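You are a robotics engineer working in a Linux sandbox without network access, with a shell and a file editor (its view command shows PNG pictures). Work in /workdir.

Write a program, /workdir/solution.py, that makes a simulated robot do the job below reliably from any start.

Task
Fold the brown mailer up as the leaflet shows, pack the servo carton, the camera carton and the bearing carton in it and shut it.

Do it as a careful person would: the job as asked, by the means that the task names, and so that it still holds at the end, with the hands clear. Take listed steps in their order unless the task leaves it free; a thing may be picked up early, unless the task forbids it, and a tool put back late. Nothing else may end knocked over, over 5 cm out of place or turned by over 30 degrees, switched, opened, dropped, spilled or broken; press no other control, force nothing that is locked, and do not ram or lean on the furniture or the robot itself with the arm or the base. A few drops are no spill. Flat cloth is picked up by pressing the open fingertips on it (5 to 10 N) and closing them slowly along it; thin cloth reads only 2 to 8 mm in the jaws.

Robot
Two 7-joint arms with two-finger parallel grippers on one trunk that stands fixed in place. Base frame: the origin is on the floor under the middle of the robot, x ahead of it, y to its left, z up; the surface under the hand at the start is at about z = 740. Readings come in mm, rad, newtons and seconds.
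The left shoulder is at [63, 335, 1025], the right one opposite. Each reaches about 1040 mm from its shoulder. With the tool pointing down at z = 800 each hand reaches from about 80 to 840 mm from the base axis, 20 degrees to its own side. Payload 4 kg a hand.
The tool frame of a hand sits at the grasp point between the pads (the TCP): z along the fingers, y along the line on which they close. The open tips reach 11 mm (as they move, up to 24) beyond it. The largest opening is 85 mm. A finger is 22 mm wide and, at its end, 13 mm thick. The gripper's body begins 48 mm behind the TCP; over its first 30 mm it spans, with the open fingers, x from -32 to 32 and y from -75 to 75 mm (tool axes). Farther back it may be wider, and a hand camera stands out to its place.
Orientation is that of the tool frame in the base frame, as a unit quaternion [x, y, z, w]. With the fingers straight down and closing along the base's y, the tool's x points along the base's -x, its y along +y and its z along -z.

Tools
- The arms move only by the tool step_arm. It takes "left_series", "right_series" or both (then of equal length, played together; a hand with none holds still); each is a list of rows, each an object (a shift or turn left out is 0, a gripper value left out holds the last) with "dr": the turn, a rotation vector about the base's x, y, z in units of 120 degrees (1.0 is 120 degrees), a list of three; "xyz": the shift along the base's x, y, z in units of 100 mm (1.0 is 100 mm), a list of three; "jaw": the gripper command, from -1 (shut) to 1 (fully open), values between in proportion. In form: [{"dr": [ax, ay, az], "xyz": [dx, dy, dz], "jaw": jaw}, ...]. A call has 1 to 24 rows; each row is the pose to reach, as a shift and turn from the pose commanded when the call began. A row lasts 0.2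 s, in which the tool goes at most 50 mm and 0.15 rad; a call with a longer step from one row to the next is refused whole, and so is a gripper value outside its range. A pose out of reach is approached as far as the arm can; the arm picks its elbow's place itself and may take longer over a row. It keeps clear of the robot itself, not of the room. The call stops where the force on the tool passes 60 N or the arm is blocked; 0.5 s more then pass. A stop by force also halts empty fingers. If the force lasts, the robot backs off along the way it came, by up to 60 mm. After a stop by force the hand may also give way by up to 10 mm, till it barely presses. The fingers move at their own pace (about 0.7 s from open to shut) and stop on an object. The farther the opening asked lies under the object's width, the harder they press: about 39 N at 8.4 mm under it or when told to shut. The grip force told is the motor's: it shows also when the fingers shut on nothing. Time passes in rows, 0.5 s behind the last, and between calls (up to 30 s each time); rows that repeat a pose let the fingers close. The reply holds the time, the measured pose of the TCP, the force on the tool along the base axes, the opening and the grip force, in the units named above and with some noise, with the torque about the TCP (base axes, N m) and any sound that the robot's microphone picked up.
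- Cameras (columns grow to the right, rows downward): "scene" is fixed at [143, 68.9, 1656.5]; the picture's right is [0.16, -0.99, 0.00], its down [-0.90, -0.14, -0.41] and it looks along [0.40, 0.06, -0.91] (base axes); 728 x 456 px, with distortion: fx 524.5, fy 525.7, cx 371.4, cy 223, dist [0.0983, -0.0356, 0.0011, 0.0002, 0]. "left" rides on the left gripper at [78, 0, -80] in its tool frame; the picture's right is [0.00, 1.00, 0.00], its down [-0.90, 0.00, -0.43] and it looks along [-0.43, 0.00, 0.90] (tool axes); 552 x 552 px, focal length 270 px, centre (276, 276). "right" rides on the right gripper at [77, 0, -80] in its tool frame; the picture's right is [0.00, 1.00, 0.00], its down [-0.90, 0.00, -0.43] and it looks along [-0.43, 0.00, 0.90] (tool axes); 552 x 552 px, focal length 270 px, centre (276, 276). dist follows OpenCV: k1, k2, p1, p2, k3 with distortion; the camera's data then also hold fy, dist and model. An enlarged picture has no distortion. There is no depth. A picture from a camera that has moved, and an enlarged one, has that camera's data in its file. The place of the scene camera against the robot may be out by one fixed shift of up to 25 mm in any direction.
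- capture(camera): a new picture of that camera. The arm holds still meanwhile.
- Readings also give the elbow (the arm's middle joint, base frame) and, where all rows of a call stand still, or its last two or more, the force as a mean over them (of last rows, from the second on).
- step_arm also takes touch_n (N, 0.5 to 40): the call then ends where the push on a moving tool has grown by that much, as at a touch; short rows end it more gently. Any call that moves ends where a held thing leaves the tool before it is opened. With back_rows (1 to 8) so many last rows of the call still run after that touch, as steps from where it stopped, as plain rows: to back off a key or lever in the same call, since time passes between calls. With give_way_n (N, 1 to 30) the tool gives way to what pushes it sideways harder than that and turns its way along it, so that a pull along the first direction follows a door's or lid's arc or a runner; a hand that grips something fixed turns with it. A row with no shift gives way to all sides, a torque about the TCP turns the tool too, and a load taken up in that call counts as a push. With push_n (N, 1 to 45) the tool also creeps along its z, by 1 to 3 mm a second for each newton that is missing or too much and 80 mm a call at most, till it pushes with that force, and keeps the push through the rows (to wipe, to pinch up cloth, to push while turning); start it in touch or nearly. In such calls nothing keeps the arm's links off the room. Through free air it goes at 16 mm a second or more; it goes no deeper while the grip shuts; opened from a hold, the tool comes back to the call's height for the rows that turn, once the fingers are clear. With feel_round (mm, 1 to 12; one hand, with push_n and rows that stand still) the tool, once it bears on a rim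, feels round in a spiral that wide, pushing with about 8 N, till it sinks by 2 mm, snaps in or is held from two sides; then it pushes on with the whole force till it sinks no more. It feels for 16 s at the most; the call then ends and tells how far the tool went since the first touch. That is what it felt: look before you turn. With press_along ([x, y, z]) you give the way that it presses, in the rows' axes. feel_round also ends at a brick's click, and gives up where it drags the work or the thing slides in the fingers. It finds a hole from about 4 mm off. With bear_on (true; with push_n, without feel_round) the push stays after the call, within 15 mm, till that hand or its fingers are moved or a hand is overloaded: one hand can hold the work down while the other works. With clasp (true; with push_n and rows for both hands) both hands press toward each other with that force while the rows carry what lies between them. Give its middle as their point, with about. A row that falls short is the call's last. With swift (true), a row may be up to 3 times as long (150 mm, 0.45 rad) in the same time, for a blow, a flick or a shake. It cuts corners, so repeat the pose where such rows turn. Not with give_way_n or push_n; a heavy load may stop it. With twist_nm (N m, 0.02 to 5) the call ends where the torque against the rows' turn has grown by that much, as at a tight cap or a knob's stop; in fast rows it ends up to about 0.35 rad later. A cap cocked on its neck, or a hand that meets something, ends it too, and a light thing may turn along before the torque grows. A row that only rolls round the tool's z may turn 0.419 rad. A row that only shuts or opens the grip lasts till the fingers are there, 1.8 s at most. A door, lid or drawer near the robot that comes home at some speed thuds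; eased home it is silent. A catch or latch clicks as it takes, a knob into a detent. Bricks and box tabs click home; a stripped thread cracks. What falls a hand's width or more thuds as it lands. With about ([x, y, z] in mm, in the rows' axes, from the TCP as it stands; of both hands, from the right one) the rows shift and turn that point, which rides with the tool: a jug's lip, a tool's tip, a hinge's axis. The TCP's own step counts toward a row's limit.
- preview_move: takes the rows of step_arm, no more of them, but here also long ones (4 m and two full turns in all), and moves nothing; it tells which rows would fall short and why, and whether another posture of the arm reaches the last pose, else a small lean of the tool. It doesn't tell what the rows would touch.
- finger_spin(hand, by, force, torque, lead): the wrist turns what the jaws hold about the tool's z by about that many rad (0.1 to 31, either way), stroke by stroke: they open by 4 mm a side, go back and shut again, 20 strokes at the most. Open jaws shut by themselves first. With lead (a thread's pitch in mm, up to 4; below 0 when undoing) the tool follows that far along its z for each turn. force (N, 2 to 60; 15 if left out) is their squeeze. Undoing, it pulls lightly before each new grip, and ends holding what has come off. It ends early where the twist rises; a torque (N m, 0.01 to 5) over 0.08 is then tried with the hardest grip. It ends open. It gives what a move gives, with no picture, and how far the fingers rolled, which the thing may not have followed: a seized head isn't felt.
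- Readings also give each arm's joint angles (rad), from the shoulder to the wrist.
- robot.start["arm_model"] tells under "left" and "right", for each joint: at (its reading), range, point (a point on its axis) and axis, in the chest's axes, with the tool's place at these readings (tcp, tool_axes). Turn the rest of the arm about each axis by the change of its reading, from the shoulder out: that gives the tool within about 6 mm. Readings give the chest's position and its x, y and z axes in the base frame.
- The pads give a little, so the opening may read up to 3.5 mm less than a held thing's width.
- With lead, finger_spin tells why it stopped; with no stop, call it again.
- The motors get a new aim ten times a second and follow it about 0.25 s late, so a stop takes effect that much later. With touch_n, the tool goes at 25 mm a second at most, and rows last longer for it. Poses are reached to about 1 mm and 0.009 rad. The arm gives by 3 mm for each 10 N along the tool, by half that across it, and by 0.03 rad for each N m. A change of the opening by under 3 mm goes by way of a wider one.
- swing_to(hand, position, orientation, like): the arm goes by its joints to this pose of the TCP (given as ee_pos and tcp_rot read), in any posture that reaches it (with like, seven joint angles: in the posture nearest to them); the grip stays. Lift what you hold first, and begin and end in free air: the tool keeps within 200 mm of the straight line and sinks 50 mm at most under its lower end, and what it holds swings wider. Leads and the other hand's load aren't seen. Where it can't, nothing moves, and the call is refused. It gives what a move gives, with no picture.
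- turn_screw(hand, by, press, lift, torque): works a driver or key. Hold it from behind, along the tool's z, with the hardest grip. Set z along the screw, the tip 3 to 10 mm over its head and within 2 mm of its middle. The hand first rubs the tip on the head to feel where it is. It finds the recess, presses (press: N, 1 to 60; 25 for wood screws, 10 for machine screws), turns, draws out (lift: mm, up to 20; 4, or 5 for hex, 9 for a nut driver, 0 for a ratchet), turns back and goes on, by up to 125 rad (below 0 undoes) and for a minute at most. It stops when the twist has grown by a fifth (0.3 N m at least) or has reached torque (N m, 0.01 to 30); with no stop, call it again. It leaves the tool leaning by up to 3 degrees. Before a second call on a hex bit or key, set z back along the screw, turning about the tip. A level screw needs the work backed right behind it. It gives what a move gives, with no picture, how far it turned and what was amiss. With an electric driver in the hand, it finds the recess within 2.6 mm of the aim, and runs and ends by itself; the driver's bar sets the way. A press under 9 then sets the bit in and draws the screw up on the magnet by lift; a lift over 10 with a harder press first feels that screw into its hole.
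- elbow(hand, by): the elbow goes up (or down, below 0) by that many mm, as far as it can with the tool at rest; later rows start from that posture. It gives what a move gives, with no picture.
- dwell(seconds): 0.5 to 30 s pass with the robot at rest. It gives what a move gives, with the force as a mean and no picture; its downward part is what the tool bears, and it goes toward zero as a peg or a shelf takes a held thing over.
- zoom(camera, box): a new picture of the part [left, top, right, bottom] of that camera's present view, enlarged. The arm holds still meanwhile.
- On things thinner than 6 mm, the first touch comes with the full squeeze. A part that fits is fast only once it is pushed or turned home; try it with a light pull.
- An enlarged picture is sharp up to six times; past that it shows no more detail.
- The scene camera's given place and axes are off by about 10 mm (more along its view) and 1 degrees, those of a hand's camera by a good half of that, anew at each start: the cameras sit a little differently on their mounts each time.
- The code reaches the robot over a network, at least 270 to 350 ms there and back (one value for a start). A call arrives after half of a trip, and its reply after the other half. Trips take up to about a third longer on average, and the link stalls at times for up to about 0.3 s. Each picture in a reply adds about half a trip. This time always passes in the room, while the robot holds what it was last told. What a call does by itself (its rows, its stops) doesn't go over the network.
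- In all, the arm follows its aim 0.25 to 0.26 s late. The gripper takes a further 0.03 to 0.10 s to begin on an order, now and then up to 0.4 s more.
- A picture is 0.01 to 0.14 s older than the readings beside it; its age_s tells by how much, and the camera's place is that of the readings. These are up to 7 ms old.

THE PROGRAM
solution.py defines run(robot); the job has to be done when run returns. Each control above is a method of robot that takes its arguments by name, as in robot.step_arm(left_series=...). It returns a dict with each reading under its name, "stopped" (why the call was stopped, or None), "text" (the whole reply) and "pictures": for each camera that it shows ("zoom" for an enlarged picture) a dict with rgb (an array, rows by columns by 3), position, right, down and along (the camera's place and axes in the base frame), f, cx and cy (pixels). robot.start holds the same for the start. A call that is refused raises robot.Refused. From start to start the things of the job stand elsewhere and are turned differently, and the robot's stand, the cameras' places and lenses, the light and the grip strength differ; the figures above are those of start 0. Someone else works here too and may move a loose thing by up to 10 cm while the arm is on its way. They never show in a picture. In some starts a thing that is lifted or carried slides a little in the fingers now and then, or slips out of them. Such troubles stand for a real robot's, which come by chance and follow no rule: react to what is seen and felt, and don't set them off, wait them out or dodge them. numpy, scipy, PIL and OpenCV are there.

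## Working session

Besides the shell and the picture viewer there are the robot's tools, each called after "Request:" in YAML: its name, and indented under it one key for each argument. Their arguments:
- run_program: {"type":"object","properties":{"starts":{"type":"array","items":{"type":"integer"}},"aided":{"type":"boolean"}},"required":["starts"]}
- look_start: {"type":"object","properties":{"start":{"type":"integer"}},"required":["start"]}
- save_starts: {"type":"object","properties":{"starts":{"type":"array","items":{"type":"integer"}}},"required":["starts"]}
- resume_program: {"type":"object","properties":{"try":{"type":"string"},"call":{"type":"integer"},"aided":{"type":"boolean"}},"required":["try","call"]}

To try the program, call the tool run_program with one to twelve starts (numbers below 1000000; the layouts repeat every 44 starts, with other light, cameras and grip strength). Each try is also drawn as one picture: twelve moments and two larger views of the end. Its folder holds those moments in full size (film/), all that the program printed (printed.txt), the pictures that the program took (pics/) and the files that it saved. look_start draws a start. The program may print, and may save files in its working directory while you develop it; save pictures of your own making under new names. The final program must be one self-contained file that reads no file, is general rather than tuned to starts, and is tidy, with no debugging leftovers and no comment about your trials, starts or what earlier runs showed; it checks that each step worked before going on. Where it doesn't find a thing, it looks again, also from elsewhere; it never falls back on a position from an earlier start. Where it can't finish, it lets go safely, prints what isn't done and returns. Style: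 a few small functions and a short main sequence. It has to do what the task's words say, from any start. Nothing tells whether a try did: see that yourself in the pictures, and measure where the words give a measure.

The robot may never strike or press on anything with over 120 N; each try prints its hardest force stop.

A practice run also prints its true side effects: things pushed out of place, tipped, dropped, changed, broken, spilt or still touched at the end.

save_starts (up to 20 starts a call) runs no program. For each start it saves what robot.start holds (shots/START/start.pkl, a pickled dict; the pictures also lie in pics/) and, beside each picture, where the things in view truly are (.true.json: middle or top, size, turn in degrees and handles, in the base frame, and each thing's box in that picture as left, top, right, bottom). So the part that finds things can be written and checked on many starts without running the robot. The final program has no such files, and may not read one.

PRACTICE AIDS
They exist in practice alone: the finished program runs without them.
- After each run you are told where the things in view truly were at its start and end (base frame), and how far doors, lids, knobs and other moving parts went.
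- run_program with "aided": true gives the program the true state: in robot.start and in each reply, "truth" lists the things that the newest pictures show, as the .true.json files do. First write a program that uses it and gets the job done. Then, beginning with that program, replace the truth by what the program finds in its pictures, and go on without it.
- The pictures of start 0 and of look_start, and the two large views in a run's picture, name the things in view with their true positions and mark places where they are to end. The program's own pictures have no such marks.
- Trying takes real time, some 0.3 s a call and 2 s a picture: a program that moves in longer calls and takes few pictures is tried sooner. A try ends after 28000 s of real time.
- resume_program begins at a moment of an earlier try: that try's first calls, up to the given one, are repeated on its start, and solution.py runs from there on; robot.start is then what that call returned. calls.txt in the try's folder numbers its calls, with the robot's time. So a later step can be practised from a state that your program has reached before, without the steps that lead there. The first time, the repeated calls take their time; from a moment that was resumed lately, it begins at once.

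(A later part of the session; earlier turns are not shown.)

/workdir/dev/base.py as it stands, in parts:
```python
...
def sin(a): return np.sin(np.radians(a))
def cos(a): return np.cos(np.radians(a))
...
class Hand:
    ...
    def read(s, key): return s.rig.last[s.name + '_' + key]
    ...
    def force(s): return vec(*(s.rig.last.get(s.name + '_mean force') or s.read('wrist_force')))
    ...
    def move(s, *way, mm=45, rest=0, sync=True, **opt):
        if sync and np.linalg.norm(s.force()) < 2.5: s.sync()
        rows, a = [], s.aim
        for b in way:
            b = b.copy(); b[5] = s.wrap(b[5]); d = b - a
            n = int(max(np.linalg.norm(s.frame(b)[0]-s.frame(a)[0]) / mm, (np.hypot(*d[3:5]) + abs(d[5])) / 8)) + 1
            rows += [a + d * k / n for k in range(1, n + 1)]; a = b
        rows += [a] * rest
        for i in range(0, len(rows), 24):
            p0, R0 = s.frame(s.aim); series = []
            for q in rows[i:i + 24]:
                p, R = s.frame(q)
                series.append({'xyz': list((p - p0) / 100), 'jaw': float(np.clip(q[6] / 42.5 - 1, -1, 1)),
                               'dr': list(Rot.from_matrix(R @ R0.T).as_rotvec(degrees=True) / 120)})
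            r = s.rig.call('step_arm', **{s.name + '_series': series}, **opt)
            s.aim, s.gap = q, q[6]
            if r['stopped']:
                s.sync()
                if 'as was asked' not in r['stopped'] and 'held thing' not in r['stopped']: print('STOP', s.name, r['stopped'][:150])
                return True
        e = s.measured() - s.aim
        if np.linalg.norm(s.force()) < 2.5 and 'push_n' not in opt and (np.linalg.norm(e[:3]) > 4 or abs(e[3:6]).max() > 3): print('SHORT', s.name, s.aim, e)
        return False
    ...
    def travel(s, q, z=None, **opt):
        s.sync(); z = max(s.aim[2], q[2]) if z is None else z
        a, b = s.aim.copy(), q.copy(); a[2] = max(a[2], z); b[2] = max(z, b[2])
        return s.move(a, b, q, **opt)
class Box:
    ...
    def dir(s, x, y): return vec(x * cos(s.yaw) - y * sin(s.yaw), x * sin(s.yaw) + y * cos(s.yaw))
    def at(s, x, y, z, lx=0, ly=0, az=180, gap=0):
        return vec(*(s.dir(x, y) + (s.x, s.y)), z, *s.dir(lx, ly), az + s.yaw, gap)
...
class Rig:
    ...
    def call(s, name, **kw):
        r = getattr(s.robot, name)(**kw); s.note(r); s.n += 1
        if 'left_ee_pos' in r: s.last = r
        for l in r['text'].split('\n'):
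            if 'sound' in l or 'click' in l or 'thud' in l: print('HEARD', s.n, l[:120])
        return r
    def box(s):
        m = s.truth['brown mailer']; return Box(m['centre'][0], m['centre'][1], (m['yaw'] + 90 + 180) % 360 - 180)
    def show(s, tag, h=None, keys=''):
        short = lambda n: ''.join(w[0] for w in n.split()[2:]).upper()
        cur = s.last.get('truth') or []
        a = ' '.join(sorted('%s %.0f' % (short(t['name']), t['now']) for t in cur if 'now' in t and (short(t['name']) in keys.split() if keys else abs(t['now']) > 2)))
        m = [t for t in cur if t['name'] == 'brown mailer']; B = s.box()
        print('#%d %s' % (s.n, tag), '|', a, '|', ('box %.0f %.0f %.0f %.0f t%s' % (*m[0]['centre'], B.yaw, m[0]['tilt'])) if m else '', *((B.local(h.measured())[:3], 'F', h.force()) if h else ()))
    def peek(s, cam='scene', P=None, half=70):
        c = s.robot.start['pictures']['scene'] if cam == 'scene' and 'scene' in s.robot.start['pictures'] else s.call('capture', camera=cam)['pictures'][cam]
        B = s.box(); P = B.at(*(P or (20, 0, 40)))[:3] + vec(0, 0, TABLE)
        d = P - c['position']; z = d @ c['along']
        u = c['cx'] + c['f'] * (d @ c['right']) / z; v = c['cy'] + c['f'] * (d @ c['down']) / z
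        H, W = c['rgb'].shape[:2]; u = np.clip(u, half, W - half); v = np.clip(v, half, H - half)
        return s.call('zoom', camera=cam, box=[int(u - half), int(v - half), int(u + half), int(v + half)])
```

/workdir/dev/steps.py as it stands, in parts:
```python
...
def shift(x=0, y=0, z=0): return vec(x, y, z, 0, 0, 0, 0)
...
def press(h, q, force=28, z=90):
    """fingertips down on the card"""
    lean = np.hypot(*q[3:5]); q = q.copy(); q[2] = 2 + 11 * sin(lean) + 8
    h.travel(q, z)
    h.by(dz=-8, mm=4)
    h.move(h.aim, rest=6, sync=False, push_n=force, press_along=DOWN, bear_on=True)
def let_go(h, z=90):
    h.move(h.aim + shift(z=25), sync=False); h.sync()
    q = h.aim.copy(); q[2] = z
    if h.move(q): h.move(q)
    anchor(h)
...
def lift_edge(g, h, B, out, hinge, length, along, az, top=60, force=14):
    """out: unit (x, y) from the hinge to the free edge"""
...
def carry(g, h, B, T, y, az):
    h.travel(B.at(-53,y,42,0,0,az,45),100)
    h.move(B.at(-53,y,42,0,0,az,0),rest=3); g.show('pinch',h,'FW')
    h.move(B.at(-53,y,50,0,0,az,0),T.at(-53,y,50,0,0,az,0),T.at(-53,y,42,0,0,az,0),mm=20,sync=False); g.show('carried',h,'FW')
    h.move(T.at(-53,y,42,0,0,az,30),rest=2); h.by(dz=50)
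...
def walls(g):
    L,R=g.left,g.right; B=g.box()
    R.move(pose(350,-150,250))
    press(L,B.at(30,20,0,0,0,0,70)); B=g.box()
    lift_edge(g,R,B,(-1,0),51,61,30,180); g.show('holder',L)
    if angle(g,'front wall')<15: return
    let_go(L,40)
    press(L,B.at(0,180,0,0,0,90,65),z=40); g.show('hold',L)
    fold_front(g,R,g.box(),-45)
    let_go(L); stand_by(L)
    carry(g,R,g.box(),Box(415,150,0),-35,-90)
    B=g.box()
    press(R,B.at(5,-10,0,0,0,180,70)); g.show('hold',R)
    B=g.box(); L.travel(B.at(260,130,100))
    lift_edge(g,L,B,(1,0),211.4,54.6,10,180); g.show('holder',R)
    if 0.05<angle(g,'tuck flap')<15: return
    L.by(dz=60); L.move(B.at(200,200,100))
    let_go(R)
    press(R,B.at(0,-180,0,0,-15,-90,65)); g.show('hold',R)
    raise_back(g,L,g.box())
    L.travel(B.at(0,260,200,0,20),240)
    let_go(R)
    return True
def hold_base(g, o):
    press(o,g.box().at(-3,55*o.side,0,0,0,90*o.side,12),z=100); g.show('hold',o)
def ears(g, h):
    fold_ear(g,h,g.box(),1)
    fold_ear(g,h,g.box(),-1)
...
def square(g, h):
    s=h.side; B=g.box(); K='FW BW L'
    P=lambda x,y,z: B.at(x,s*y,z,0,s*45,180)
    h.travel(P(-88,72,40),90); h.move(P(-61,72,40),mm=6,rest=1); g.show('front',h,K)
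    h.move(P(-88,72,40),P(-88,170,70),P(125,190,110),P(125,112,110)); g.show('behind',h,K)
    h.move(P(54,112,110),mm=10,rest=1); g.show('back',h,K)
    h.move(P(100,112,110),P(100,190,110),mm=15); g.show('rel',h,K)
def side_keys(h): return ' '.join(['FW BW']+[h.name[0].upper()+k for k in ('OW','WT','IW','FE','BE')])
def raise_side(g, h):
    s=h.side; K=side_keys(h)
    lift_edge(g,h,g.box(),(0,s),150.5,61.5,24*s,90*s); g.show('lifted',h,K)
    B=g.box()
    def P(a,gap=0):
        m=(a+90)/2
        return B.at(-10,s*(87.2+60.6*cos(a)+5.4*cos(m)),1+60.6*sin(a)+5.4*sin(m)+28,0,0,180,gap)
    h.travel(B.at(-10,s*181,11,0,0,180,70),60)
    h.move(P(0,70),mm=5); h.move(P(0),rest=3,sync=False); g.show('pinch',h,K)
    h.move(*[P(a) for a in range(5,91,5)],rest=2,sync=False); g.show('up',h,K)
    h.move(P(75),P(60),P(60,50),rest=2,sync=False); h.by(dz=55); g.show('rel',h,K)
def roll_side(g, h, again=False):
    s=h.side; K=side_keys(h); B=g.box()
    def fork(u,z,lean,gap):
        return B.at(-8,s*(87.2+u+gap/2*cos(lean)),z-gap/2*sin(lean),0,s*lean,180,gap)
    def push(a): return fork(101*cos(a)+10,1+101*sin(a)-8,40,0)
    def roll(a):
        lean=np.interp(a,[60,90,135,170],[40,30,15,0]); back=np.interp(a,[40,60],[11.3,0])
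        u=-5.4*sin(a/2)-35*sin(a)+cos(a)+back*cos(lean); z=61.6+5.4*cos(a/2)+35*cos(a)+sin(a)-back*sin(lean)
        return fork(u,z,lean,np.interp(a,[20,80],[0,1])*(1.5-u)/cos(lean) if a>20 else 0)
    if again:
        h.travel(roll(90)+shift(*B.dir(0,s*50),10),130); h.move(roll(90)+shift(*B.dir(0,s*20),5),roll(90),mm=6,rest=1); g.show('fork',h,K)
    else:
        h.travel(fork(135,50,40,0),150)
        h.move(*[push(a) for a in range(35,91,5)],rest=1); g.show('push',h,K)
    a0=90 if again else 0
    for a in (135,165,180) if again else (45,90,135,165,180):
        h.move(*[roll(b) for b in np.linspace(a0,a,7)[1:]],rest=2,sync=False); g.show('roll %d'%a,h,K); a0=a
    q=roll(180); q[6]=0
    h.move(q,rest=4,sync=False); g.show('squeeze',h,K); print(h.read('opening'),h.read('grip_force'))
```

```bash
cd /workdir; python3 - <<'E'
s=open('dev/steps.py').read()
i=s.index('def roll_side')
s=s[:i]+'''def roll_side(g, h):
    s=h.side; K=side_keys(h); B=g.box()
    def fork(u,z,lean,gap):
        return B.at(-8,s*(87.2+u+gap/2*cos(lean)),z-gap/2*sin(lean),0,s*lean,180,gap)
    def push(a): return fork(101*cos(a)+10,1+101*sin(a)-8,40,0)
    def roll(a):
        lean=np.interp(a,[60,90,135,170],[40,30,15,0]); back=np.interp(a,[40,60],[11.3,0])
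        u=-5.4*sin(a/2)-35*sin(a)+cos(a)+back*cos(lean); z=61.6+5.4*cos(a/2)+35*cos(a)+sin(a)-back*sin(lean)
        room=np.interp(a,[90,135],[9,1.5])
        return fork(u,z,lean,np.interp(a,[15,55],[0,1])*(room-u)/cos(lean))
    h.travel(fork(135,50,40,0),150)
    h.move(*[push(a) for a in range(35,91,5)],rest=1); g.show('push',h,K)
    for a0,a in ((0,60),(60,90),(90,135),(135,180)):
        h.move(*[roll(b) for b in np.linspace(a0,a,15)[1:]],rest=1,sync=False); g.show('roll %d'%a,h,K)
    q=roll(180); q[6]=0
    h.move(q,rest=3,sync=False); g.show('squeeze',h,K)
def lock_side(g, h):
    s=h.side; K=side_keys(h); B=g.box()
    P=lambda x,z,l,gap: B.at(x,s*(88.2-gap/2),z,l,0,180,gap)
    h.move(P(-8,28,0,16),P(24,38,-45,16),P(24,26,-45,12),rest=2,sync=False); g.show('tilt',h,K)
    for z in (20,17,14,11):
        h.move(P(24,z,-45,12),rest=2,mm=2,sync=False); g.show('z %d'%z,h,K)
        if h.force()[2]>16: break
    h.move(P(24,z,-45,0)+shift(*B.dir(0,-s*3.7)),rest=3,sync=False); g.show('sq',h,K)
    h.move(P(24,z,-45,14),rest=3,sync=False); g.show('op',h,K)
    g.call('dwell',seconds=1); g.show('wait',h,K)
    h.move(P(24,40,-45,20),P(-8,90,0,30),sync=False); g.show('rel',h,K)
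'''
open('dev/steps.py','w').write(s)
E
cat > dev/e9.py <<'E'
def run(robot):
    g=Rig(robot); L,R=g.left,g.right
    R.travel(g.box().at(0,-200,120)); let_go(L,100); L.move(g.box().at(0,220,120))
    hold_base(g,R)
    raise_side(g,L); roll_side(g,L); lock_side(g,L)
    g.show('end',L); g.peek()
E
dev/mk e9
```

```text
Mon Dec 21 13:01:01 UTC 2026
```

Request:
resume_program:
  try: "038_start21"
  call: 160
  aided: true

```text
start 21: the program ran to its end; ended at 586 s after 41 calls; force stops 1, the hardest at 60 N; side effects: spares mailer is still touched; picture: runs/039_start21/film.png
truly, at the start (base frame, mm): brown mailer middle [456.0, 126.0, 741.0], turned -92.0 degrees; servo carton middle [515.0, -161.0, 750.0], turned 57.0 degrees; brown mailer inside top [460.0, 126.0, 742.0], turned -92.0 degrees; camera carton middle [593.0, -195.0, 748.0], turned -164.0 degrees; bearing carton middle [414.0, -190.0, 748.0], turned 55.0 degrees; brown mailer left back ear middle [539.0, 230.0, 741.0], turned to 0.0 degrees (shut 90.0, open 0.0); brown mailer back wall middle [538.0, 124.0, 741.0], turned to -0.0 degrees (shut 90.0, open 0.0); brown mailer left outer wall middle [459.0, 244.0, 741.0], turned to -0.0 degrees (shut 90.0, open 0.0); brown mailer left wall top middle [460.0, 277.0, 741.0], turned to -0.0 degrees (shut 90.0, open 0.0); brown mailer left lid wing middle [621.0, 221.0, 741.0], turned to 0.0 degrees (shut 90.0, open 0.0); brown mailer lid middle [618.0, 122.0, 741.0], turned to -0.0 degrees (shut 90.0, open 0.0); blue plug middle [578.0, -385.0, 745.0], turned -90.0 degrees; brown mailer left inner wall middle [461.0, 309.0, 741.0], turned to -0.0 degrees (shut 90.0, open 0.0); brown mailer left front ear middle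 [379.0, 235.0, 741.0], turned to -0.0 degrees (shut 90.0, open 0.0); blue lead middle [471.0, -415.0, 742.0]; brown mailer front wall middle [375.0, 128.0, 741.0], turned to 0.0 degrees (shut 90.0, open 0.0)
truly, at the end (base frame, mm): brown mailer middle [422.0, 142.0, 741.0], turned -90.0 degrees; servo carton middle [515.0, -161.0, 750.0], turned 57.0 degrees; brown mailer inside top [426.0, 142.0, 742.0], turned -90.0 degrees; camera carton middle [593.0, -195.0, 748.0], turned -164.0 degrees; bearing carton middle [414.0, -190.0, 748.0], turned 55.0 degrees; brown mailer right front ear middle [392.0, 56.0, 771.0], turned to 86.5 degrees (shut 90.0, open 0.0); brown mailer front wall middle [369.0, 142.0, 771.0], turned to 87.3 degrees (shut 90.0, open 0.0); brown mailer back wall middle [477.0, 142.0, 771.0], turned to 82.3 degrees (shut 90.0, open 0.0); brown mailer left inner wall middle [422.0, 240.0, 807.0], turned to 74.6 degrees (shut 90.0, open 0.0); brown mailer right outer wall middle [422.0, 35.0, 765.0], turned to 50.9 degrees (shut 90.0, open 0.0); brown mailer right inner wall middle [422.0, 43.0, 805.0], turned to 73.0 degrees (shut 90.0, open 0.0); brown mailer left lid wing middle [489.0, 241.0, 851.0], turned to 0.0 degrees (shut 90.0, open 0.0); brown mailer left wall top middle [422.0, 267.0, 792.0], turned to 28.3 degrees (shut 90.0, open 0.0); brown mailer right wall top middle [422.0, 16.0, 791.0], turned to 34.6 degrees (shut 90.0, open 0.0); brown mailer left front ear middle [392.0, 226.0, 771.0], turned to 90.5 degrees (shut 90.0, open 0.0); brown mailer left back ear middle [455.0, 227.0, 773.0], turned to 87.5 degrees (shut 90.0, open 0.0)
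truly, parts that move: brown mailer left back ear turns from 90 (shut) to 0 (open) degrees: 0 at the start, 0 to 90 on the way, 87.5 at the end; brown mailer back wall turns from 90 (shut) to 0 (open) degrees: -0 at the start, -0 to 84.5 on the way, 82.3 at the end; brown mailer left outer wall turns from 90 (shut) to 0 (open) degrees: -0 at the start, -0.1 to 90.5 on the way, 90.3 at the end; brown mailer left wall top turns from 90 (shut) to 0 (open) degrees: -0 at the start, -3.3 to 56.2 on the way, 28.3 at the end; brown mailer left lid wing turns from 90 (shut) to 0 (open) degrees: 0 at the start, 0 to 0 on the way, 0 at the end; brown mailer lid turns from 90 (shut) to 0 (open) degrees: -0 at the start, -1 to -0 on the way, -0.9 at the end; brown mailer left inner wall turns from 90 (shut) to 0 (open) degrees: -0 at the start, -0 to 126.5 on the way, 74.6 at the end; brown mailer left front ear turns from 90 (shut) to 0 (open) degrees: -0 at the start, -0 to 90.5 on the way, 90.5 at the end
IW 70 LOW 7 LWT 13 | box 421 140 741 0 t0 [ -9.8 152.7  33.5] F [0.3 1.6 0.7]
#21 up | BW 82 FW 87 LBE 89 LFE 90 LIW 3 LOW 89 LWT -3 | box 421 141 744 0 t2 [-9.7 87.1 95.5] F [ 0.6  1.1 -5.5]
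#23 rel | BW 82 FW 87 LBE 88 LFE 90 LIW 25 LWT 1 | box 421 141 741 0 t0 [ -9.2 118.9 142.5] F [-0.3  0.5 -0.7]
#25 push | BW 82 FW 87 LBE 88 LFE 90 LIW 32 LOW 76 LWT 3 | box 421 142 741 0 t0 [-7.3 96.1 94.2] F [ 0.6  0.  -0.6]
#26 roll 60 | BW 82 FW 87 LBE 90 LFE 90 LIW 52 LOW 90 LWT 10 | box 421 142 741 0 t0 [-7.8 74.6 67.4] F [0.9 0.7 1.2]
#27 roll 90 | BW 82 FW 87 LBE 90 LFE 90 LIW 79 LOW 90 LWT 12 | box 421 142 741 0 t0 [-7.6 71.1 52.8] F [-0.4 -1.   0.7]
#28 roll 135 | BW 82 FW 87 LBE 89 LFE 90 LIW 126 LOW 88 LWT 8 | box 421 142 741 0 t0 [-7.7 72.6 35.5] F [1.1 2.  1.4]
#29 roll 180 | BW 82 FW 87 LBE 90 LFE 90 LIW 126 LOW 90 LWT 51 | box 422 142 741 0 t0 [-8.1 83.4 27.6] F [ 0.1 -0.3  2. ]
#30 squeeze | BW 82 FW 87 LBE 90 LFE 90 LIW 125 LOW 90 LWT 54 | box 422 142 741 0 t0 [-8.6 84.2 26.2] F [ 0.2 -1.5  1.4]
#31 tilt | BW 82 FW 87 LBE 90 LFE 90 LIW 122 LOW 90 LWT 41 | box 422 142 741 0 t0 [14.  79.5 34.9] F [-2.1  2.6  1.9]
#32 z 20 | BW 82 FW 87 LBE 90 LFE 90 LIW 126 LOW 90 LWT 46 | box 422 142 741 0 t0 [14.6 81.4 31. ] F [-1.1  5.8  6.1]
SHORT left [ 446.   224.2   17.   -45.     0.  -180.    12. ] [-8.7 -0.4 15.2 13.9 -0.6  0.1  0. ]
#33 z 17 | BW 82 FW 87 LBE 90 LFE 90 LIW 125 LOW 90 LWT 46 | box 422 142 741 0 t0 [15.3 81.8 32.2] F [-0.9  1.2  1.3]
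#34 z 14 | BW 82 FW 87 LBE 90 LFE 90 LIW 125 LOW 90 LWT 47 | box 422 142 741 0 t0 [15.1 81.6 28.5] F [0.  1.9 3. ]
#35 z 11 | BW 82 FW 87 LBE 90 LFE 90 LIW 124 LOW 90 LWT 48 | box 422 142 741 0 t0 [15.3 81.6 26.1] F [-0.1  1.7  2.9]
#36 sq | BW 82 FW 87 LBE 90 LFE 90 LIW 123 LOW 90 LWT 56 | box 422 142 741 0 t0 [15.1 83.8 25.7] F [-2.2  3.3  4.2]
SHORT left [ 446.   223.2   11.   -45.     0.  -180.    14. ] [-8.3 -0.8 13.5 14.  -0.6  0.   0. ]
#37 op | BW 82 FW 87 LBE 90 LFE 90 LIW 122 LOW 90 LWT 48 | box 422 142 741 0 t0 [15.7 80.4 24.5] F [0.3 2.1 0.5]
#38 wait | BW 82 FW 87 LBE 90 LFE 90 LIW 122 LOW 90 LWT 48 | box 422 142 741 0 t0 [15.7 80.4 24.5] F [ 0.   2.2 -0.6]
SHORT left [ 414.   215.2   90.     0.     0.  -180.    30. ] [-8.9 -1.2 17.8 13.9 -0.3 -0.3  0. ]
#39 rel | BW 82 FW 87 LBE 88 LFE 90 LIW 75 LWT 28 | box 422 142 741 0 t0 [-16.9  72.  107.8] F [-0.1  0.  -0.2]
#39 end | BW 82 FW 87 LBE 88 LFE 90 LIW 75 LWT 28 RFE 86 RIW 73 ROW 51 RWT 35 | box 422 142 741 0 t0 [-16.9  72.  107.8] F [-0.1  0.  -0.2]
```

```bash
cd /workdir; head -22 runs/039_start21/printed.txt | cut -c1-190; sed -n '130,166p' runs/039_start21/calls.txt | cut -c1-150 | awk 'length>25'
```

```text
SHORT left [415.8 198.9  26.9  -0.2   0.2  89.8  12.5] [ -2.    0.9 -11.7   0.2  -0.1   0.1   0. ]
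STOP right stopped in row 14 (right hand): the force on the tool passed its limit at 60 N (the readings are from after the stop); the commanded pose is now the m
#10 hold | BW 83 FW 87 LBE 87 LFE 90 RFE 87 RIW 73 RLW 8 ROW 52 RWT 34 | box 420 141 741 0 t0 [ -2.4 -33.    5.2] F [ 0.2  0.4 -0.3]
#14 pre 7 | BW 83 FW 87 LBE 87 LFE 90 RFE 87 RIW 73 ROW 52 RWT 34 | box 420 141 741 0 t0 [-24.2 222.7  -0.1] F [-1.4 14.1  3.3]
#15 lift | BW 82 FW 87 LBE 87 LFE 90 LIW 55 LWT 9 RFE 87 RIW 73 ROW 51 RWT 35 | box 421 140 741 0 t0 [-24.8 190.7  52.1] F [-0.2  3.7  5.8]
#16 lifted | BW 82 FW 87 LBE 87 LFE 90 LIW 25 LWT 0 | box 421 140 741 0 t0 [-26.  237.1  33.1] F [-0.1  0.4 -0.7]
#20 pinch | BW 82 FW 87 LBE 87 LFE 90 LIW 70 LOW 7 LWT 13 | box 421 140 741 0 t0 [ -9.8 152.7  33.5] F [0.3 1.6 0.7]
#21 up | BW 82 FW 87 LBE 89 LFE 90 LIW 3 LOW 89 LWT -3 | box 421 141 744 0 t2 [-9.7 87.1 95.5] F [ 0.6  1.1 -5.5]
#23 rel | BW 82 FW 87 LBE 88 LFE 90 LIW 25 LWT 1 | box 421 141 741 0 t0 [ -9.2 118.9 142.5] F [-0.3  0.5 -0.7]
#25 push | BW 82 FW 87 LBE 88 LFE 90 LIW 32 LOW 76 LWT 3 | box 421 142 741 0 t0 [-7.3 96.1 94.2] F [ 0.6  0.  -0.6]
#26 roll 60 | BW 82 FW 87 LBE 90 LFE 90 LIW 52 LOW 90 LWT 10 | box 421 142 741 0 t0 [-7.8 74.6 67.4] F [0.9 0.7 1.2]
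#27 roll 90 | BW 82 FW 87 LBE 90 LFE 90 LIW 79 LOW 90 LWT 12 | box 421 142 741 0 t0 [-7.6 71.1 52.8] F [-0.4 -1.   0.7]
#28 roll 135 | BW 82 FW 87 LBE 89 LFE 90 LIW 126 LOW 88 LWT 8 | box 421 142 741 0 t0 [-7.7 72.6 35.5] F [1.1 2.  1.4]
#29 roll 180 | BW 82 FW 87 LBE 90 LFE 90 LIW 126 LOW 90 LWT 51 | box 422 142 741 0 t0 [-8.1 83.4 27.6] F [ 0.1 -0.3  2. ]
#30 squeeze | BW 82 FW 87 LBE 90 LFE 90 LIW 125 LOW 90 LWT 54 | box 422 142 741 0 t0 [-8.6 84.2 26.2] F [ 0.2 -1.5  1.4]
#31 tilt | BW 82 FW 87 LBE 90 LFE 90 LIW 122 LOW 90 LWT 41 | box 422 142 741 0 t0 [14.  79.5 34.9] F [-2.1  2.6  1.9]
#32 z 20 | BW 82 FW 87 LBE 90 LFE 90 LIW 126 LOW 90 LWT 46 | box 422 142 741 0 t0 [14.6 81.4 31. ] F [-1.1  5.8  6.1]
SHORT left [ 446.   224.2   17.   -45.     0.  -180.    12. ] [-8.7 -0.4 15.2 13.9 -0.6  0.1  0. ]
#33 z 17 | BW 82 FW 87 LBE 90 LFE 90 LIW 125 LOW 90 LWT 46 | box 422 142 741 0 t0 [15.3 81.8 32.2] F [-0.9  1.2  1.3]
#34 z 14 | BW 82 FW 87 LBE 90 LFE 90 LIW 125 LOW 90 LWT 47 | box 422 142 741 0 t0 [15.1 81.6 28.5] F [0.  1.9 3. ]
#35 z 11 | BW 82 FW 87 LBE 90 LFE 90 LIW 124 LOW 90 LWT 48 | box 422 142 741 0 t0 [15.3 81.6 26.1] F [-0.1  1.7  2.9]
#36 sq | BW 82 FW 87 LBE 90 LFE 90 LIW 123 LOW 90 LWT 56 | box 422 142 741 0 t0 [15.1 83.8 25.7] F [-2.2  3.3  4.2]
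```

View /workdir/runs/039_start21/film.png

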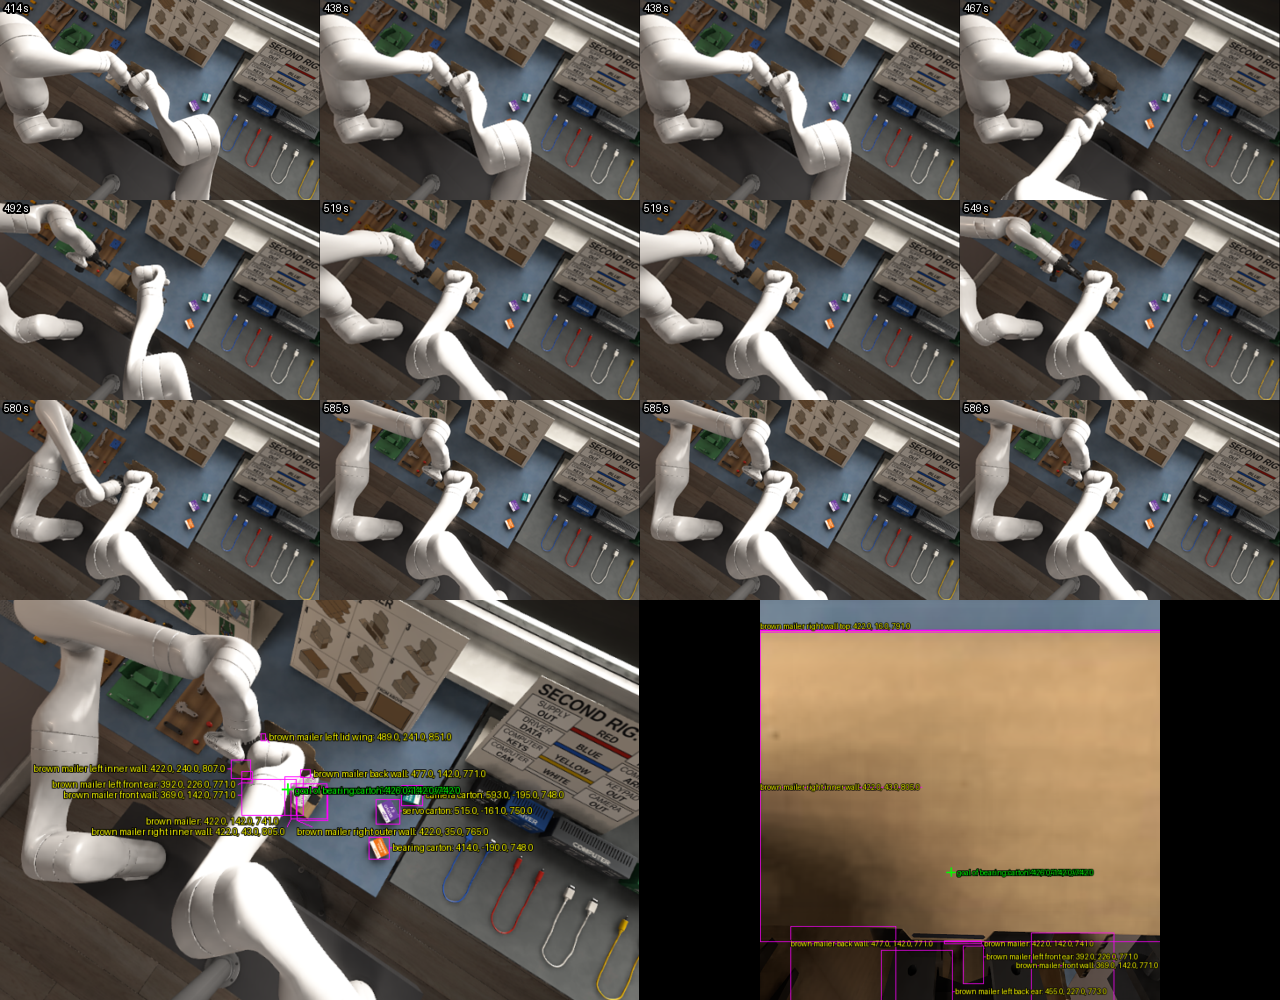

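```bash
cd /workdir; ls runs/039_start21/film; sed -n '156,174p' runs/039_start21/calls.txt | tr '\n' ';'; python3 - <<'E'
from PIL import Image
import glob
f=[sorted(glob.glob('runs/038_start21/film/*'))[-1]]+sorted(glob.glob('runs/039_start21/film/*'))[3:6]
W=Image.new('RGB',(1200,800))
for i,p in enumerate(f):
    im=Image.open(p); w,h=im.size; W.paste(im.crop((int(w*.25),int(h*.2),int(w*.75),int(h*.73))).resize((600,400),Image.LANCZOS),((i%2)*600,(i//2)*400))
W.save('dev/s.png'); print(im.size)
E
```

```text
00_414s.png
01_438s.png
02_438s.png
03_467s.png
04_492s.png
05_519s.png
06_519s.png
07_549s.png
08_580s.png
09_585s.png
10_585s.png
11_586s.png
156 458.5 s step_arm;157 460.2 s step_arm;158 466.7 s step_arm;159 468.3 s step_arm;160 471.4 s step_arm;161 474.0 s step_arm;162 475.0 s step_arm;163 476.3 s step_arm;164 477.3 s swing_to;165 483.6 s step_arm;166 486.6 s step_arm;167 492.3 s step_arm;168 496.2 s step_arm;169 498.5 s step_arm;170 500.7 s step_arm;171 506.4 s step_arm;172 509.9 s step_arm;173 512.0 s step_arm;174 514.3 s step_arm;(640, 400)
```

View /workdir/dev/s.png

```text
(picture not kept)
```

```bash
cd /workdir; python3 - <<'E'
s=open('dev/steps.py').read()
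s=s.replace("carry(g,R,g.box(),Box(415,150,0),-35,-90)","carry(g,R,g.box(),Box(415,150,0),-35,90)")
s=s.replace("press(L,B.at(30,20,0,0,0,0,70))","press(L,B.at(30,20,0,0,0,0,70))")
s=s.replace("press(R,B.at(0,-180,0,0,-15,-90,65))","press(R,B.at(0,-180,0,0,-15,90,65))")
s=s.replace("""    let_go(R)
    return True""","""    let_go(R); L.move(B.at(-60,260,200))
    carry(g,R,g.box(),Box(470,140,15),-35,90)
    return True""")
s=s.replace("press(o,g.box().at(-3,55*o.side,0,0,0,90*o.side,12),z=100)","press(o,g.box().at(-3,15*o.side,0,0,15*o.side,180,0),z=130)")
s=s.replace("lift_edge(g,h,g.box(),(0,s),150.5,61.5,24*s,90*s)","lift_edge(g,h,g.box(),(0,s),150.5,61.5,24*s,-90*s)")
s=s.replace("1+60.6*sin(a)+5.4*sin(m)+28,","1+60.6*sin(a)+5.4*sin(m)+28-2*sin(a),")
i=s.index('def lock_side')
s=s[:i]+'''def lock_side(g, h):
    s=h.side; K=side_keys(h); B=g.box(); T=-37
    P=lambda x,z,l,gap: B.at(x,s*(88.2-gap/2),z,l,0,180,gap)
    h.move(P(-8,28,0,16),P(33,32,T,16),P(33,22,T,12),rest=2,sync=False); g.show('tilt',h,K)
    for z in (14,11,8,5,2):
        h.move(P(33,z,T,12),rest=2,mm=2,sync=False); g.show('z %d'%z,h,K)
        if h.force()[2]>16: break
    h.move(P(33,z,T,0)+shift(*B.dir(0,-s*3.7)),rest=3,sync=False); g.show('sq',h,K)
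    h.move(P(33,z,T,14),rest=3,sync=False); g.show('op',h,K)
    g.call('dwell',seconds=1); g.show('wait',h,K)
    h.move(P(33,30,T,20),P(-8,90,0,30),sync=False); g.show('rel',h,K)
def retire(h):
    B=h.rig.box(); h.travel(B.at(-20,h.side*220,140,0,10*h.side),140)
def swap(g, holder):
    o=g.left if holder is g.right else g.right
    let_go(o,130); retire(o); hold_base(g,holder)
'''
open('dev/steps.py','w').write(s)
b=open('dev/base.py').read()
b=b.replace("print('STOP', s.name, r['stopped'][:150])","print('STOP', s.name, r['stopped'][:90], s.aim, s.read('joint angles'))")
open('dev/base.py','w').write(b)
E
cat > dev/e7.py <<'E'
def run(robot):
    g=Rig(robot); L,R=g.left,g.right
    if not walls(g): return
    hold_base(g,R); ears(g,L); retire(L)
    swap(g,L); ears(g,R); square(g,R); raise_side(g,R); retire(R)
    swap(g,R); raise_side(g,L); roll_side(g,L); lock_side(g,L); retire(L)
    swap(g,L); roll_side(g,R); lock_side(g,R); retire(R)
    let_go(L,130); retire(L); g.call('capture',camera='scene'); g.show('end'); g.peek()
E
dev/mk e7
```

```text
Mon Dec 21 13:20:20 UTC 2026
```

Request:
run_program:
  starts: [21]
  aided: true

```text
start 21: the program ran to its end; ended at 531 s after 193 calls; force stops 0; side effects: none; picture: runs/040_start21/film.png
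truly, at the start (base frame, mm): brown mailer middle [456.0, 126.0, 741.0], turned -92.0 degrees; servo carton middle [515.0, -161.0, 750.0], turned 57.0 degrees; brown mailer inside top [460.0, 126.0, 742.0], turned -92.0 degrees; camera carton middle [593.0, -195.0, 748.0], turned -164.0 degrees; bearing carton middle [414.0, -190.0, 748.0], turned 55.0 degrees; brown mailer left back ear middle [539.0, 230.0, 741.0], turned to 0.0 degrees (shut 90.0, open 0.0); brown mailer back wall middle [538.0, 124.0, 741.0], turned to -0.0 degrees (shut 90.0, open 0.0); brown mailer left outer wall middle [459.0, 244.0, 741.0], turned to -0.0 degrees (shut 90.0, open 0.0); brown mailer left wall top middle [460.0, 277.0, 741.0], turned to -0.0 degrees (shut 90.0, open 0.0); brown mailer left lid wing middle [621.0, 221.0, 741.0], turned to 0.0 degrees (shut 90.0, open 0.0); brown mailer lid middle [618.0, 122.0, 741.0], turned to -0.0 degrees (shut 90.0, open 0.0); blue plug middle [578.0, -385.0, 745.0], turned -90.0 degrees; brown mailer left inner wall middle [461.0, 309.0, 741.0], turned to -0.0 degrees (shut 90.0, open 0.0); brown mailer left front ear middle [379.0, 235.0, 741.0], turned to -0.0 degrees (shut 90.0, open 0.0); blue lead middle [471.0, -415.0, 742.0]; brown mailer front wall middle [375.0, 128.0, 741.0], turned to 0.0 degrees (shut 90.0, open 0.0)
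truly, at the end (base frame, mm): brown mailer middle [473.0, 141.0, 741.0], turned -74.0 degrees; servo carton middle [570.0, -126.0, 750.0], turned 56.0 degrees; brown mailer inside top [477.0, 142.0, 742.0], turned -74.0 degrees; camera carton middle [593.0, -195.0, 748.0], turned -164.0 degrees; bearing carton middle [414.0, -190.0, 748.0], turned 55.0 degrees; brown mailer right lid wing middle [557.0, 61.0, 852.0], turned to 9.8 degrees (shut 90.0, open 0.0); brown mailer left lid wing middle [507.0, 254.0, 851.0], turned to 0.0 degrees (shut 90.0, open 0.0); pin cap middle [395.0, 418.0, 752.0], turned 90.0 degrees; brown mailer left wall top middle [450.0, 222.0, 802.0], turned to 87.6 degrees (shut 90.0, open 0.0); brown mailer right wall top middle [496.0, 59.0, 802.0], turned to 87.7 degrees (shut 90.0, open 0.0); pin cap middle [460.0, 418.0, 752.0], turned 90.0 degrees; brown mailer left outer wall middle [449.0, 225.0, 772.0], turned to 89.5 degrees (shut 90.0, open 0.0); brown mailer right outer wall middle [497.0, 57.0, 772.0], turned to 89.5 degrees (shut 90.0, open 0.0); brown mailer left front ear middle [421.0, 214.0, 771.0], turned to 89.4 degrees (shut 90.0, open 0.0); brown mailer right front ear middle [467.0, 51.0, 771.0], turned to 89.4 degrees (shut 90.0, open 0.0); brown mailer left inner wall middle [451.0, 219.0, 773.0], turned to 91.7 degrees (shut 90.0, open 0.0)
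truly, parts that move: brown mailer left back ear turns from 90 (shut) to 0 (open) degrees: 0 at the start, -1 to 148.1 on the way, 89.4 at the end; brown mailer back wall turns from 90 (shut) to 0 (open) degrees: -0 at the start, -0.1 to 90.4 on the way, 83.7 at the end; brown mailer left outer wall turns from 90 (shut) to 0 (open) degrees: -0 at the start, -0.1 to 90.5 on the way, 89.5 at the end; brown mailer left wall top turns from 90 (shut) to 0 (open) degrees: -0 at the start, -3 to 88.6 on the way, 87.6 at the end; brown mailer left lid wing turns from 90 (shut) to 0 (open) degrees: 0 at the start, 0 to 0 on the way, 0 at the end; brown mailer lid turns from 90 (shut) to 0 (open) degrees: -0 at the start, -0.2 to 14.3 on the way, 0.2 at the end; brown mailer left inner wall turns from 90 (shut) to 0 (open) degrees: -0 at the start, -0 to 125.6 on the way, 91.7 at the end; brown mailer left front ear turns from 90 (shut) to 0 (open) degrees: -0 at the start, -19.8 to 152 on the way, 89.4 at the end
W 84 FW 88 LBE 89 LFE 89 LIW 92 LOW 90 LWT 88 | box 472 143 741 16 t0 [-8. 73. 90.] F [-0.3 -0.1 -0.1]
SHORT right [471.3 123.1  31.5   3.8 -14.6 195.    0. ] [  0.7   0.3 -22.3   0.    0.    0.    0. ]
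#169 hold | BW 84 FW 88 LBE 89 LFE 89 LIW 92 LOW 90 LWT 88 RBE 86 RFE 91 RIW 25 | box 471 141 741 16 t0 [-3.4 15.1  2.1] F [-5.7  2.6 23.4]
#171 push | BW 84 FW 88 RIW 32 ROW 76 RWT 3 | box 472 141 741 16 t0 [ -9.1 -96.6  94.4] F [ 0.5 -0.1 -0.4]
#172 roll 60 | BW 84 FW 88 RBE 90 RFE 91 RIW 52 ROW 90 RWT 9 | box 472 141 741 16 t0 [ -9.2 -75.3  68.1] F [-0.8  0.   0.6]
#173 roll 90 | BW 84 FW 88 RBE 90 RFE 91 RIW 78 ROW 90 RWT 11 | box 472 141 741 16 t0 [ -9.  -71.6  54. ] F [ 0.4 -1.1  1.5]
#174 roll 135 | BW 84 FW 88 RBE 90 RFE 91 RIW 124 ROW 90 RWT 9 | box 472 141 741 16 t0 [ -8.8 -72.4  36.8] F [1.4 0.4 1.6]
#175 roll 180 | BW 84 FW 88 RBE 90 RFE 90 RIW 125 ROW 90 RWT 54 | box 472 141 741 16 t0 [ -8.3 -84.5  29.1] F [ 0.2 -1.9  4.4]
#176 squeeze | BW 84 FW 88 RBE 90 RFE 90 RIW 122 ROW 90 RWT 58 | box 472 140 741 16 t0 [ -8.  -83.9  28.8] F [ 0.3 -1.9  3.4]
#177 tilt | BW 84 FW 88 RBE 90 RFE 90 RIW 125 ROW 90 RWT 50 | box 473 140 741 16 t0 [ 31.7 -82.1  21.9] F [ 0.3 -1.2  1. ]
#178 z 14 | BW 84 FW 88 RBE 90 RFE 90 RIW 125 ROW 90 RWT 48 | box 473 140 741 16 t0 [ 31.8 -81.6  19.5] F [-0.9 -0.4  1.1]
#179 z 11 | BW 84 FW 88 RBE 90 RFE 90 RIW 121 ROW 90 RWT 54 | box 473 140 741 16 t0 [ 33.7 -81.9  15.1] F [-2.   0.1  7.7]
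#180 z 8 | BW 84 FW 88 RBE 89 RFE 90 RIW 110 ROW 90 RWT 65 | box 473 140 741 16 t0 [ 33.6 -82.1  14.2] F [-1.9 -1.2 11.2]
#181 z 5 | BW 84 FW 88 RBE 89 RFE 89 RIW 103 ROW 90 RWT 72 | box 473 140 741 16 t0 [ 34.1 -82.   13.4] F [-1.  -0.5 14.4]
#182 z 2 | BW 84 FW 88 RBE 89 RFE 89 RIW 103 ROW 90 RWT 72 | box 473 140 741 16 t0 [ 34.3 -81.9  13.2] F [-4.7 -1.8 19.1]
#183 sq | BW 84 FW 88 RBE 90 RFE 90 RIW 109 ROW 90 RWT 71 | box 473 140 741 16 t0 [ 34.4 -84.1  13.2] F [-2.7 -0.5 19.2]
HEARD 184 heard: click
#184 op | BW 84 FW 88 RBE 90 RFE 90 RIW 90 ROW 90 RWT 90 | box 473 140 741 16 t0 [ 34.4 -81.9  11.7] F [-1.8 -3.2 16.9]
#185 wait | BW 84 FW 88 RBE 90 RFE 90 RIW 90 ROW 90 RWT 90 | box 473 140 741 16 t0 [ 34.5 -81.8  11.7] F [-1.6 -3.  16.9]
#186 rel | BW 84 FW 88 RIW 92 ROW 90 RWT 88 | box 473 140 741 16 t0 [ -8.8 -72.5  90.2] F [-0.4 -0.9  0. ]
SHORT left [ 463.9  154.9   28.5   -4.2   14.3 -164.3    0. ] [  0.1   0.  -14.4   0.    0.    0.    0. ]
#192 end | LFE 89 LIW 92 LOW 90 LWT 88 RFE 89 RLW 10 ROW 90 RWT 88 | box 473 141 741 16 t0
```

```bash
cd /workdir; sed -n '14,200p' runs/040_start21/printed.txt | cut -c1-150 | grep -v -E "roll|SHORT| z [0-9]" | head -64; tail -3 runs/040_start21/calls.txt
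```

```text
#42 pre 9 | FW 88 LFE -8 RFE -8 | box 412 150 741 0 t0 [277.4  12.7   1.9] F [13.4 -0.  -0. ]
#43 lift | FW 88 LFE -8 RFE -8 TF 63 | box 412 150 741 0 t0 [247.7  10.7  44.8] F [2.9 0.4 0.1]
#44 holder | FW 88 LFE -8 RFE -8 TF 29 | box 412 150 741 0 t0 [ 6.1 -9.   1.2] F [-5.5 -5.7 28.3]
#52 hold | FW 88 RFE -8 | box 412 151 741 0 t0 [   1.3 -181.     3.8] F [-3.5 -3.5 23.4]
#56 pinch | BW -0 L 0 LBE 0 RBE 0 TF 90 | box 412 151 741 0 t0 [211.7 -19.8  30. ] F [-0.3  0.6  2.9]
#59 arc | FW 88 L 12 RBE -8 TF -37 | box 414 151 742 0 t0 [-99.2 -21.1 108.5] F [ 1.4 -3.6  1.1]
#62 rel | BW 83 FW 88 L 1 RBE -1 TF 1 | box 415 151 742 0 t0 [ 59.7 -19.6 233.6] F [ 0.7  1.  -0.5]
#70 pinch | FW 90 | box 413 151 741 0 t0 [-51.  -35.2  42.5] F [ 0.  -0.1  0.5]
#71 carried | FW 90 | box 469 139 741 15 t0 [-51.5 -35.1  42.4] F [1.  0.4 3.1]
#76 hold | BW 79 FW 88 LFE -8 RFE -8 RLW 8 | box 469 139 741 15 t0 [ -2.8 -14.6   2. ] F [-4.6 -6.6 21. ]
#80 ear | BW 76 FW 88 LBE 148 | box 469 140 741 15 t0 [30.3 66.6 16.9] F [-0.4  0.3  0.4]
#81 rel | BW 76 FW 88 LBE 88 | box 469 140 741 15 t0 [ 24.  129.1  17.6] F [-0.9  0.2 -0.2]
#86 ear | BW 76 FW 79 L 1 LFE 152 | box 470 141 741 15 t0 [-30.3  65.3  17.2] F [0.5 0.6 0.3]
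#87 rel | BW 76 FW 79 L 1 LFE 90 | box 470 141 741 15 t0 [-26.1 127.   17.3] F [-0.4  0.1  0.2]
#96 hold | BW 76 FW 79 LBE 88 LFE 90 RFE -8 | box 469 140 741 15 t0 [-2.7 14.7  2. ] F [-4.9  3.4 22.8]
#100 ear | BW 69 FW 79 RBE 146 | box 470 140 741 15 t0 [ 29.4 -65.7  17.1] F [-0.2 -0.5  0.4]
#101 rel | BW 69 FW 79 RBE 86 | box 470 140 741 15 t0 [  23.1 -128.7   16.4] F [-0.4  0.7  0.4]
#106 ear | BW 69 FW 80 L 0 RFE 153 | box 470 139 741 15 t0 [-30.  -64.9  15.8] F [ 0.8 -0.2  0.4]
#107 rel | BW 69 FW 80 L 0 RFE 91 | box 470 139 741 15 t0 [ -25.1 -128.8   16.7] F [-0.1 -0.2 -0.8]
#110 front | BW 69 FW 92 L 0 | box 471 139 741 15 t0 [-62.2 -71.3  39.8] F [-1.8 -2.4  0.6]
#111 behind | BW 69 FW 88 L 0 | box 471 139 741 15 t0 [ 124.5 -111.8  108.8] F [-1.1 -0.1  0.7]
#112 back | BW 90 FW 88 L 0 | box 471 139 741 15 t0 [  53.7 -111.8  110.9] F [ 0.8 -0.3  0.5]
#113 rel | BW 84 FW 88 L 0 | box 471 139 741 15 t0 [  98.8 -189.7  109.3] F [-1.   0.4  0. ]
#116 pre 7 | BW 84 FW 88 LBE 88 LFE 90 RBE 86 RFE 91 | box 471 139 741 15 t0 [ -23.5 -222.6   -0.1] F [ 1.2 -7.2  1.3]
#117 pre 13 | BW 84 FW 88 LBE 88 LFE 90 RBE 86 RFE 91 | box 471 139 741 15 t0 [ -23.4 -222.5   -0.1] F [  1.9 -13.4   2.9]
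#118 lift | BW 84 FW 88 LBE 88 LFE 90 RBE 86 RFE 91 RIW 48 ROW 7 RWT 13 | box 471 139 741 15 t0 [ -23.5 -186.2   50.3] F [ 1.1 -1.5  1.3]
#119 lifted | BW 84 FW 88 RBE 86 RFE 91 RIW 20 RWT 0 | box 471 139 741 15 t0 [ -24.5 -236.6   34.1] F [ 0.4  0.6 -0.2]
#122 pinch | BW 84 FW 88 RBE 86 RFE 91 RIW 71 ROW 7 RWT 12 | box 471 139 741 15 t0 [ -10.5 -152.    33.5] F [ 0.3 -2.2  0.9]
#123 up | BW 83 FW 88 RBE 89 RFE 91 RIW 3 ROW 89 RWT -3 | box 472 139 743 15 t1 [-10.9 -86.8  93.7] F [  0.8  -0.7 -11.5]
#125 rel | BW 83 FW 88 RBE 86 RFE 91 RIW 25 RWT 1 | box 471 139 741 15 t0 [  -9.9 -117.   141.7] F [ 0.4 -0.5  1.4]
#133 hold | BW 83 FW 88 LBE 88 LFE 90 RBE 86 RFE 91 RIW 25 RLW 10 ROW 42 | box 471 140 741 15 t0 [ -2.7 -15.8   2.2] F [-4.1 -6.5 20.9]
#136 pre 7 | BW 83 FW 88 LFE 90 RBE 86 RFE 91 ROW 42 | box 471 140 741 15 t0 [-24.7 223.   -0.2] F [-2.2 10.3  5.7]
#137 pre 10 | BW 83 FW 88 LFE 90 RBE 86 RFE 91 ROW 42 | box 471 140 741 15 t0 [-24.8 222.9  -0.2] F [-2.3 13.8  5.5]
#138 lift | BW 83 FW 88 LBE 88 LFE 90 LIW 58 LWT 5 RBE 86 RFE 91 ROW 42 | box 471 140 741 15 t0 [-25.2 191.5  50.8] F [-3.2  5.4  7.7]
#139 lifted | BW 83 FW 88 LFE 90 LIW 26 LWT 0 | box 471 140 741 15 t0 [-25.  237.8  32.5] F [-0.4 -0.1  0. ]
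#142 pinch | BW 83 FW 88 LBE 88 LFE 90 LIW 70 LOW 7 LWT 13 | box 472 140 741 15 t0 [ -9.8 152.6  33.3] F [0.5 1.8 0.8]
#143 up | BW 83 FW 88 LBE 89 LFE 90 LIW 4 LOW 88 LWT -3 | box 471 141 742 16 t1 [-7.9 88.6 92.1] F [  2.9   1.5 -10.6]
#145 rel | BW 83 FW 88 LBE 88 LFE 90 LIW 26 | box 471 141 741 16 t0 [ -7.8 118.5 140.7] F [0.3 0.2 0.2]
#147 push | BW 83 FW 88 LBE 88 LFE 90 LIW 34 LOW 75 LWT 3 | box 472 141 741 16 t0 [-7.9 98.4 94.4] F [0.3 0.5 0.3]
#152 squeeze | BW 83 FW 88 LBE 90 LFE 90 LIW 123 LOW 90 LWT 56 | box 472 142 741 16 t0 [-8.6 84.3 26.5] F [-0.3 -2.7  1.4]
#153 tilt | BW 83 FW 88 LBE 90 LFE 90 LIW 125 LOW 90 LWT 50 | box 472 142 741 16 t0 [33.2 82.6 22.3] F [ 0.2 -0.7  1.3]
#158 sq | BW 83 FW 88 LBE 90 LFE 90 LIW 109 LOW 90 LWT 72 | box 472 142 741 16 t0 [33.1 84.6 12.8] F [-1.4 -1.6 19.6]
HEARD 159 heard: click
#159 op | BW 83 FW 88 LBE 91 LFE 90 LIW 91 LOW 90 LWT 89 | box 472 142 741 16 t0 [33.3 82.4 11.7] F [-2.1  1.8 17.1]
#160 wait | BW 84 FW 88 LBE 91 LFE 90 LIW 91 LOW 90 LWT 89 | box 472 142 741 16 t0 [33.4 82.2 11.7] F [-1.4  1.7 16.6]
#161 rel | BW 84 FW 88 LBE 89 LFE 89 LIW 92 LOW 90 LWT 88 | box 472 143 741 16 t0 [-8. 73. 90.] F [-0.3 -0.1 -0.1]
#169 hold | BW 84 FW 88 LBE 89 LFE 89 LIW 92 LOW 90 LWT 88 RBE 86 RFE 91 RIW 25 | box 471 141 741 16 t0 [-3.4 15.1  2.1] F [-5.7  2.6 23.4]
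#171 push | BW 84 FW 88 RIW 32 ROW 76 RWT 3 | box 472 141 741 16 t0 [ -9.1 -96.6  94.4] F [ 0.5 -0.1 -0.4]
#176 squeeze | BW 84 FW 88 RBE 90 RFE 90 RIW 122 ROW 90 RWT 58 | box 472 140 741 16 t0 [ -8.  -83.9  28.8] F [ 0.3 -1.9  3.4]
#177 tilt | BW 84 FW 88 RBE 90 RFE 90 RIW 125 ROW 90 RWT 50 | box 473 140 741 16 t0 [ 31.7 -82.1  21.9] F [ 0.3 -1.2  1. ]
#183 sq | BW 84 FW 88 RBE 90 RFE 90 RIW 109 ROW 90 RWT 71 | box 473 140 741 16 t0 [ 34.4 -84.1  13.2] F [-2.7 -0.5 19.2]
HEARD 184 heard: click
#184 op | BW 84 FW 88 RBE 90 RFE 90 RIW 90 ROW 90 RWT 90 | box 473 140 741 16 t0 [ 34.4 -81.9  11.7] F [-1.8 -3.2 16.9]
#185 wait | BW 84 FW 88 RBE 90 RFE 90 RIW 90 ROW 90 RWT 90 | box 473 140 741 16 t0 [ 34.5 -81.8  11.7] F [-1.6 -3.  16.9]
#186 rel | BW 84 FW 88 RIW 92 ROW 90 RWT 88 | box 473 140 741 16 t0 [ -8.8 -72.5  90.2] F [-0.4 -0.9  0. ]
#192 end | LFE 89 LIW 92 LOW 90 LWT 88 RFE 89 RLW 10 ROW 90 RWT 88 | box 473 141 741 16 t0
191 530.1 s step_arm
192 530.4 s capture
193 531.0 s zoom
```

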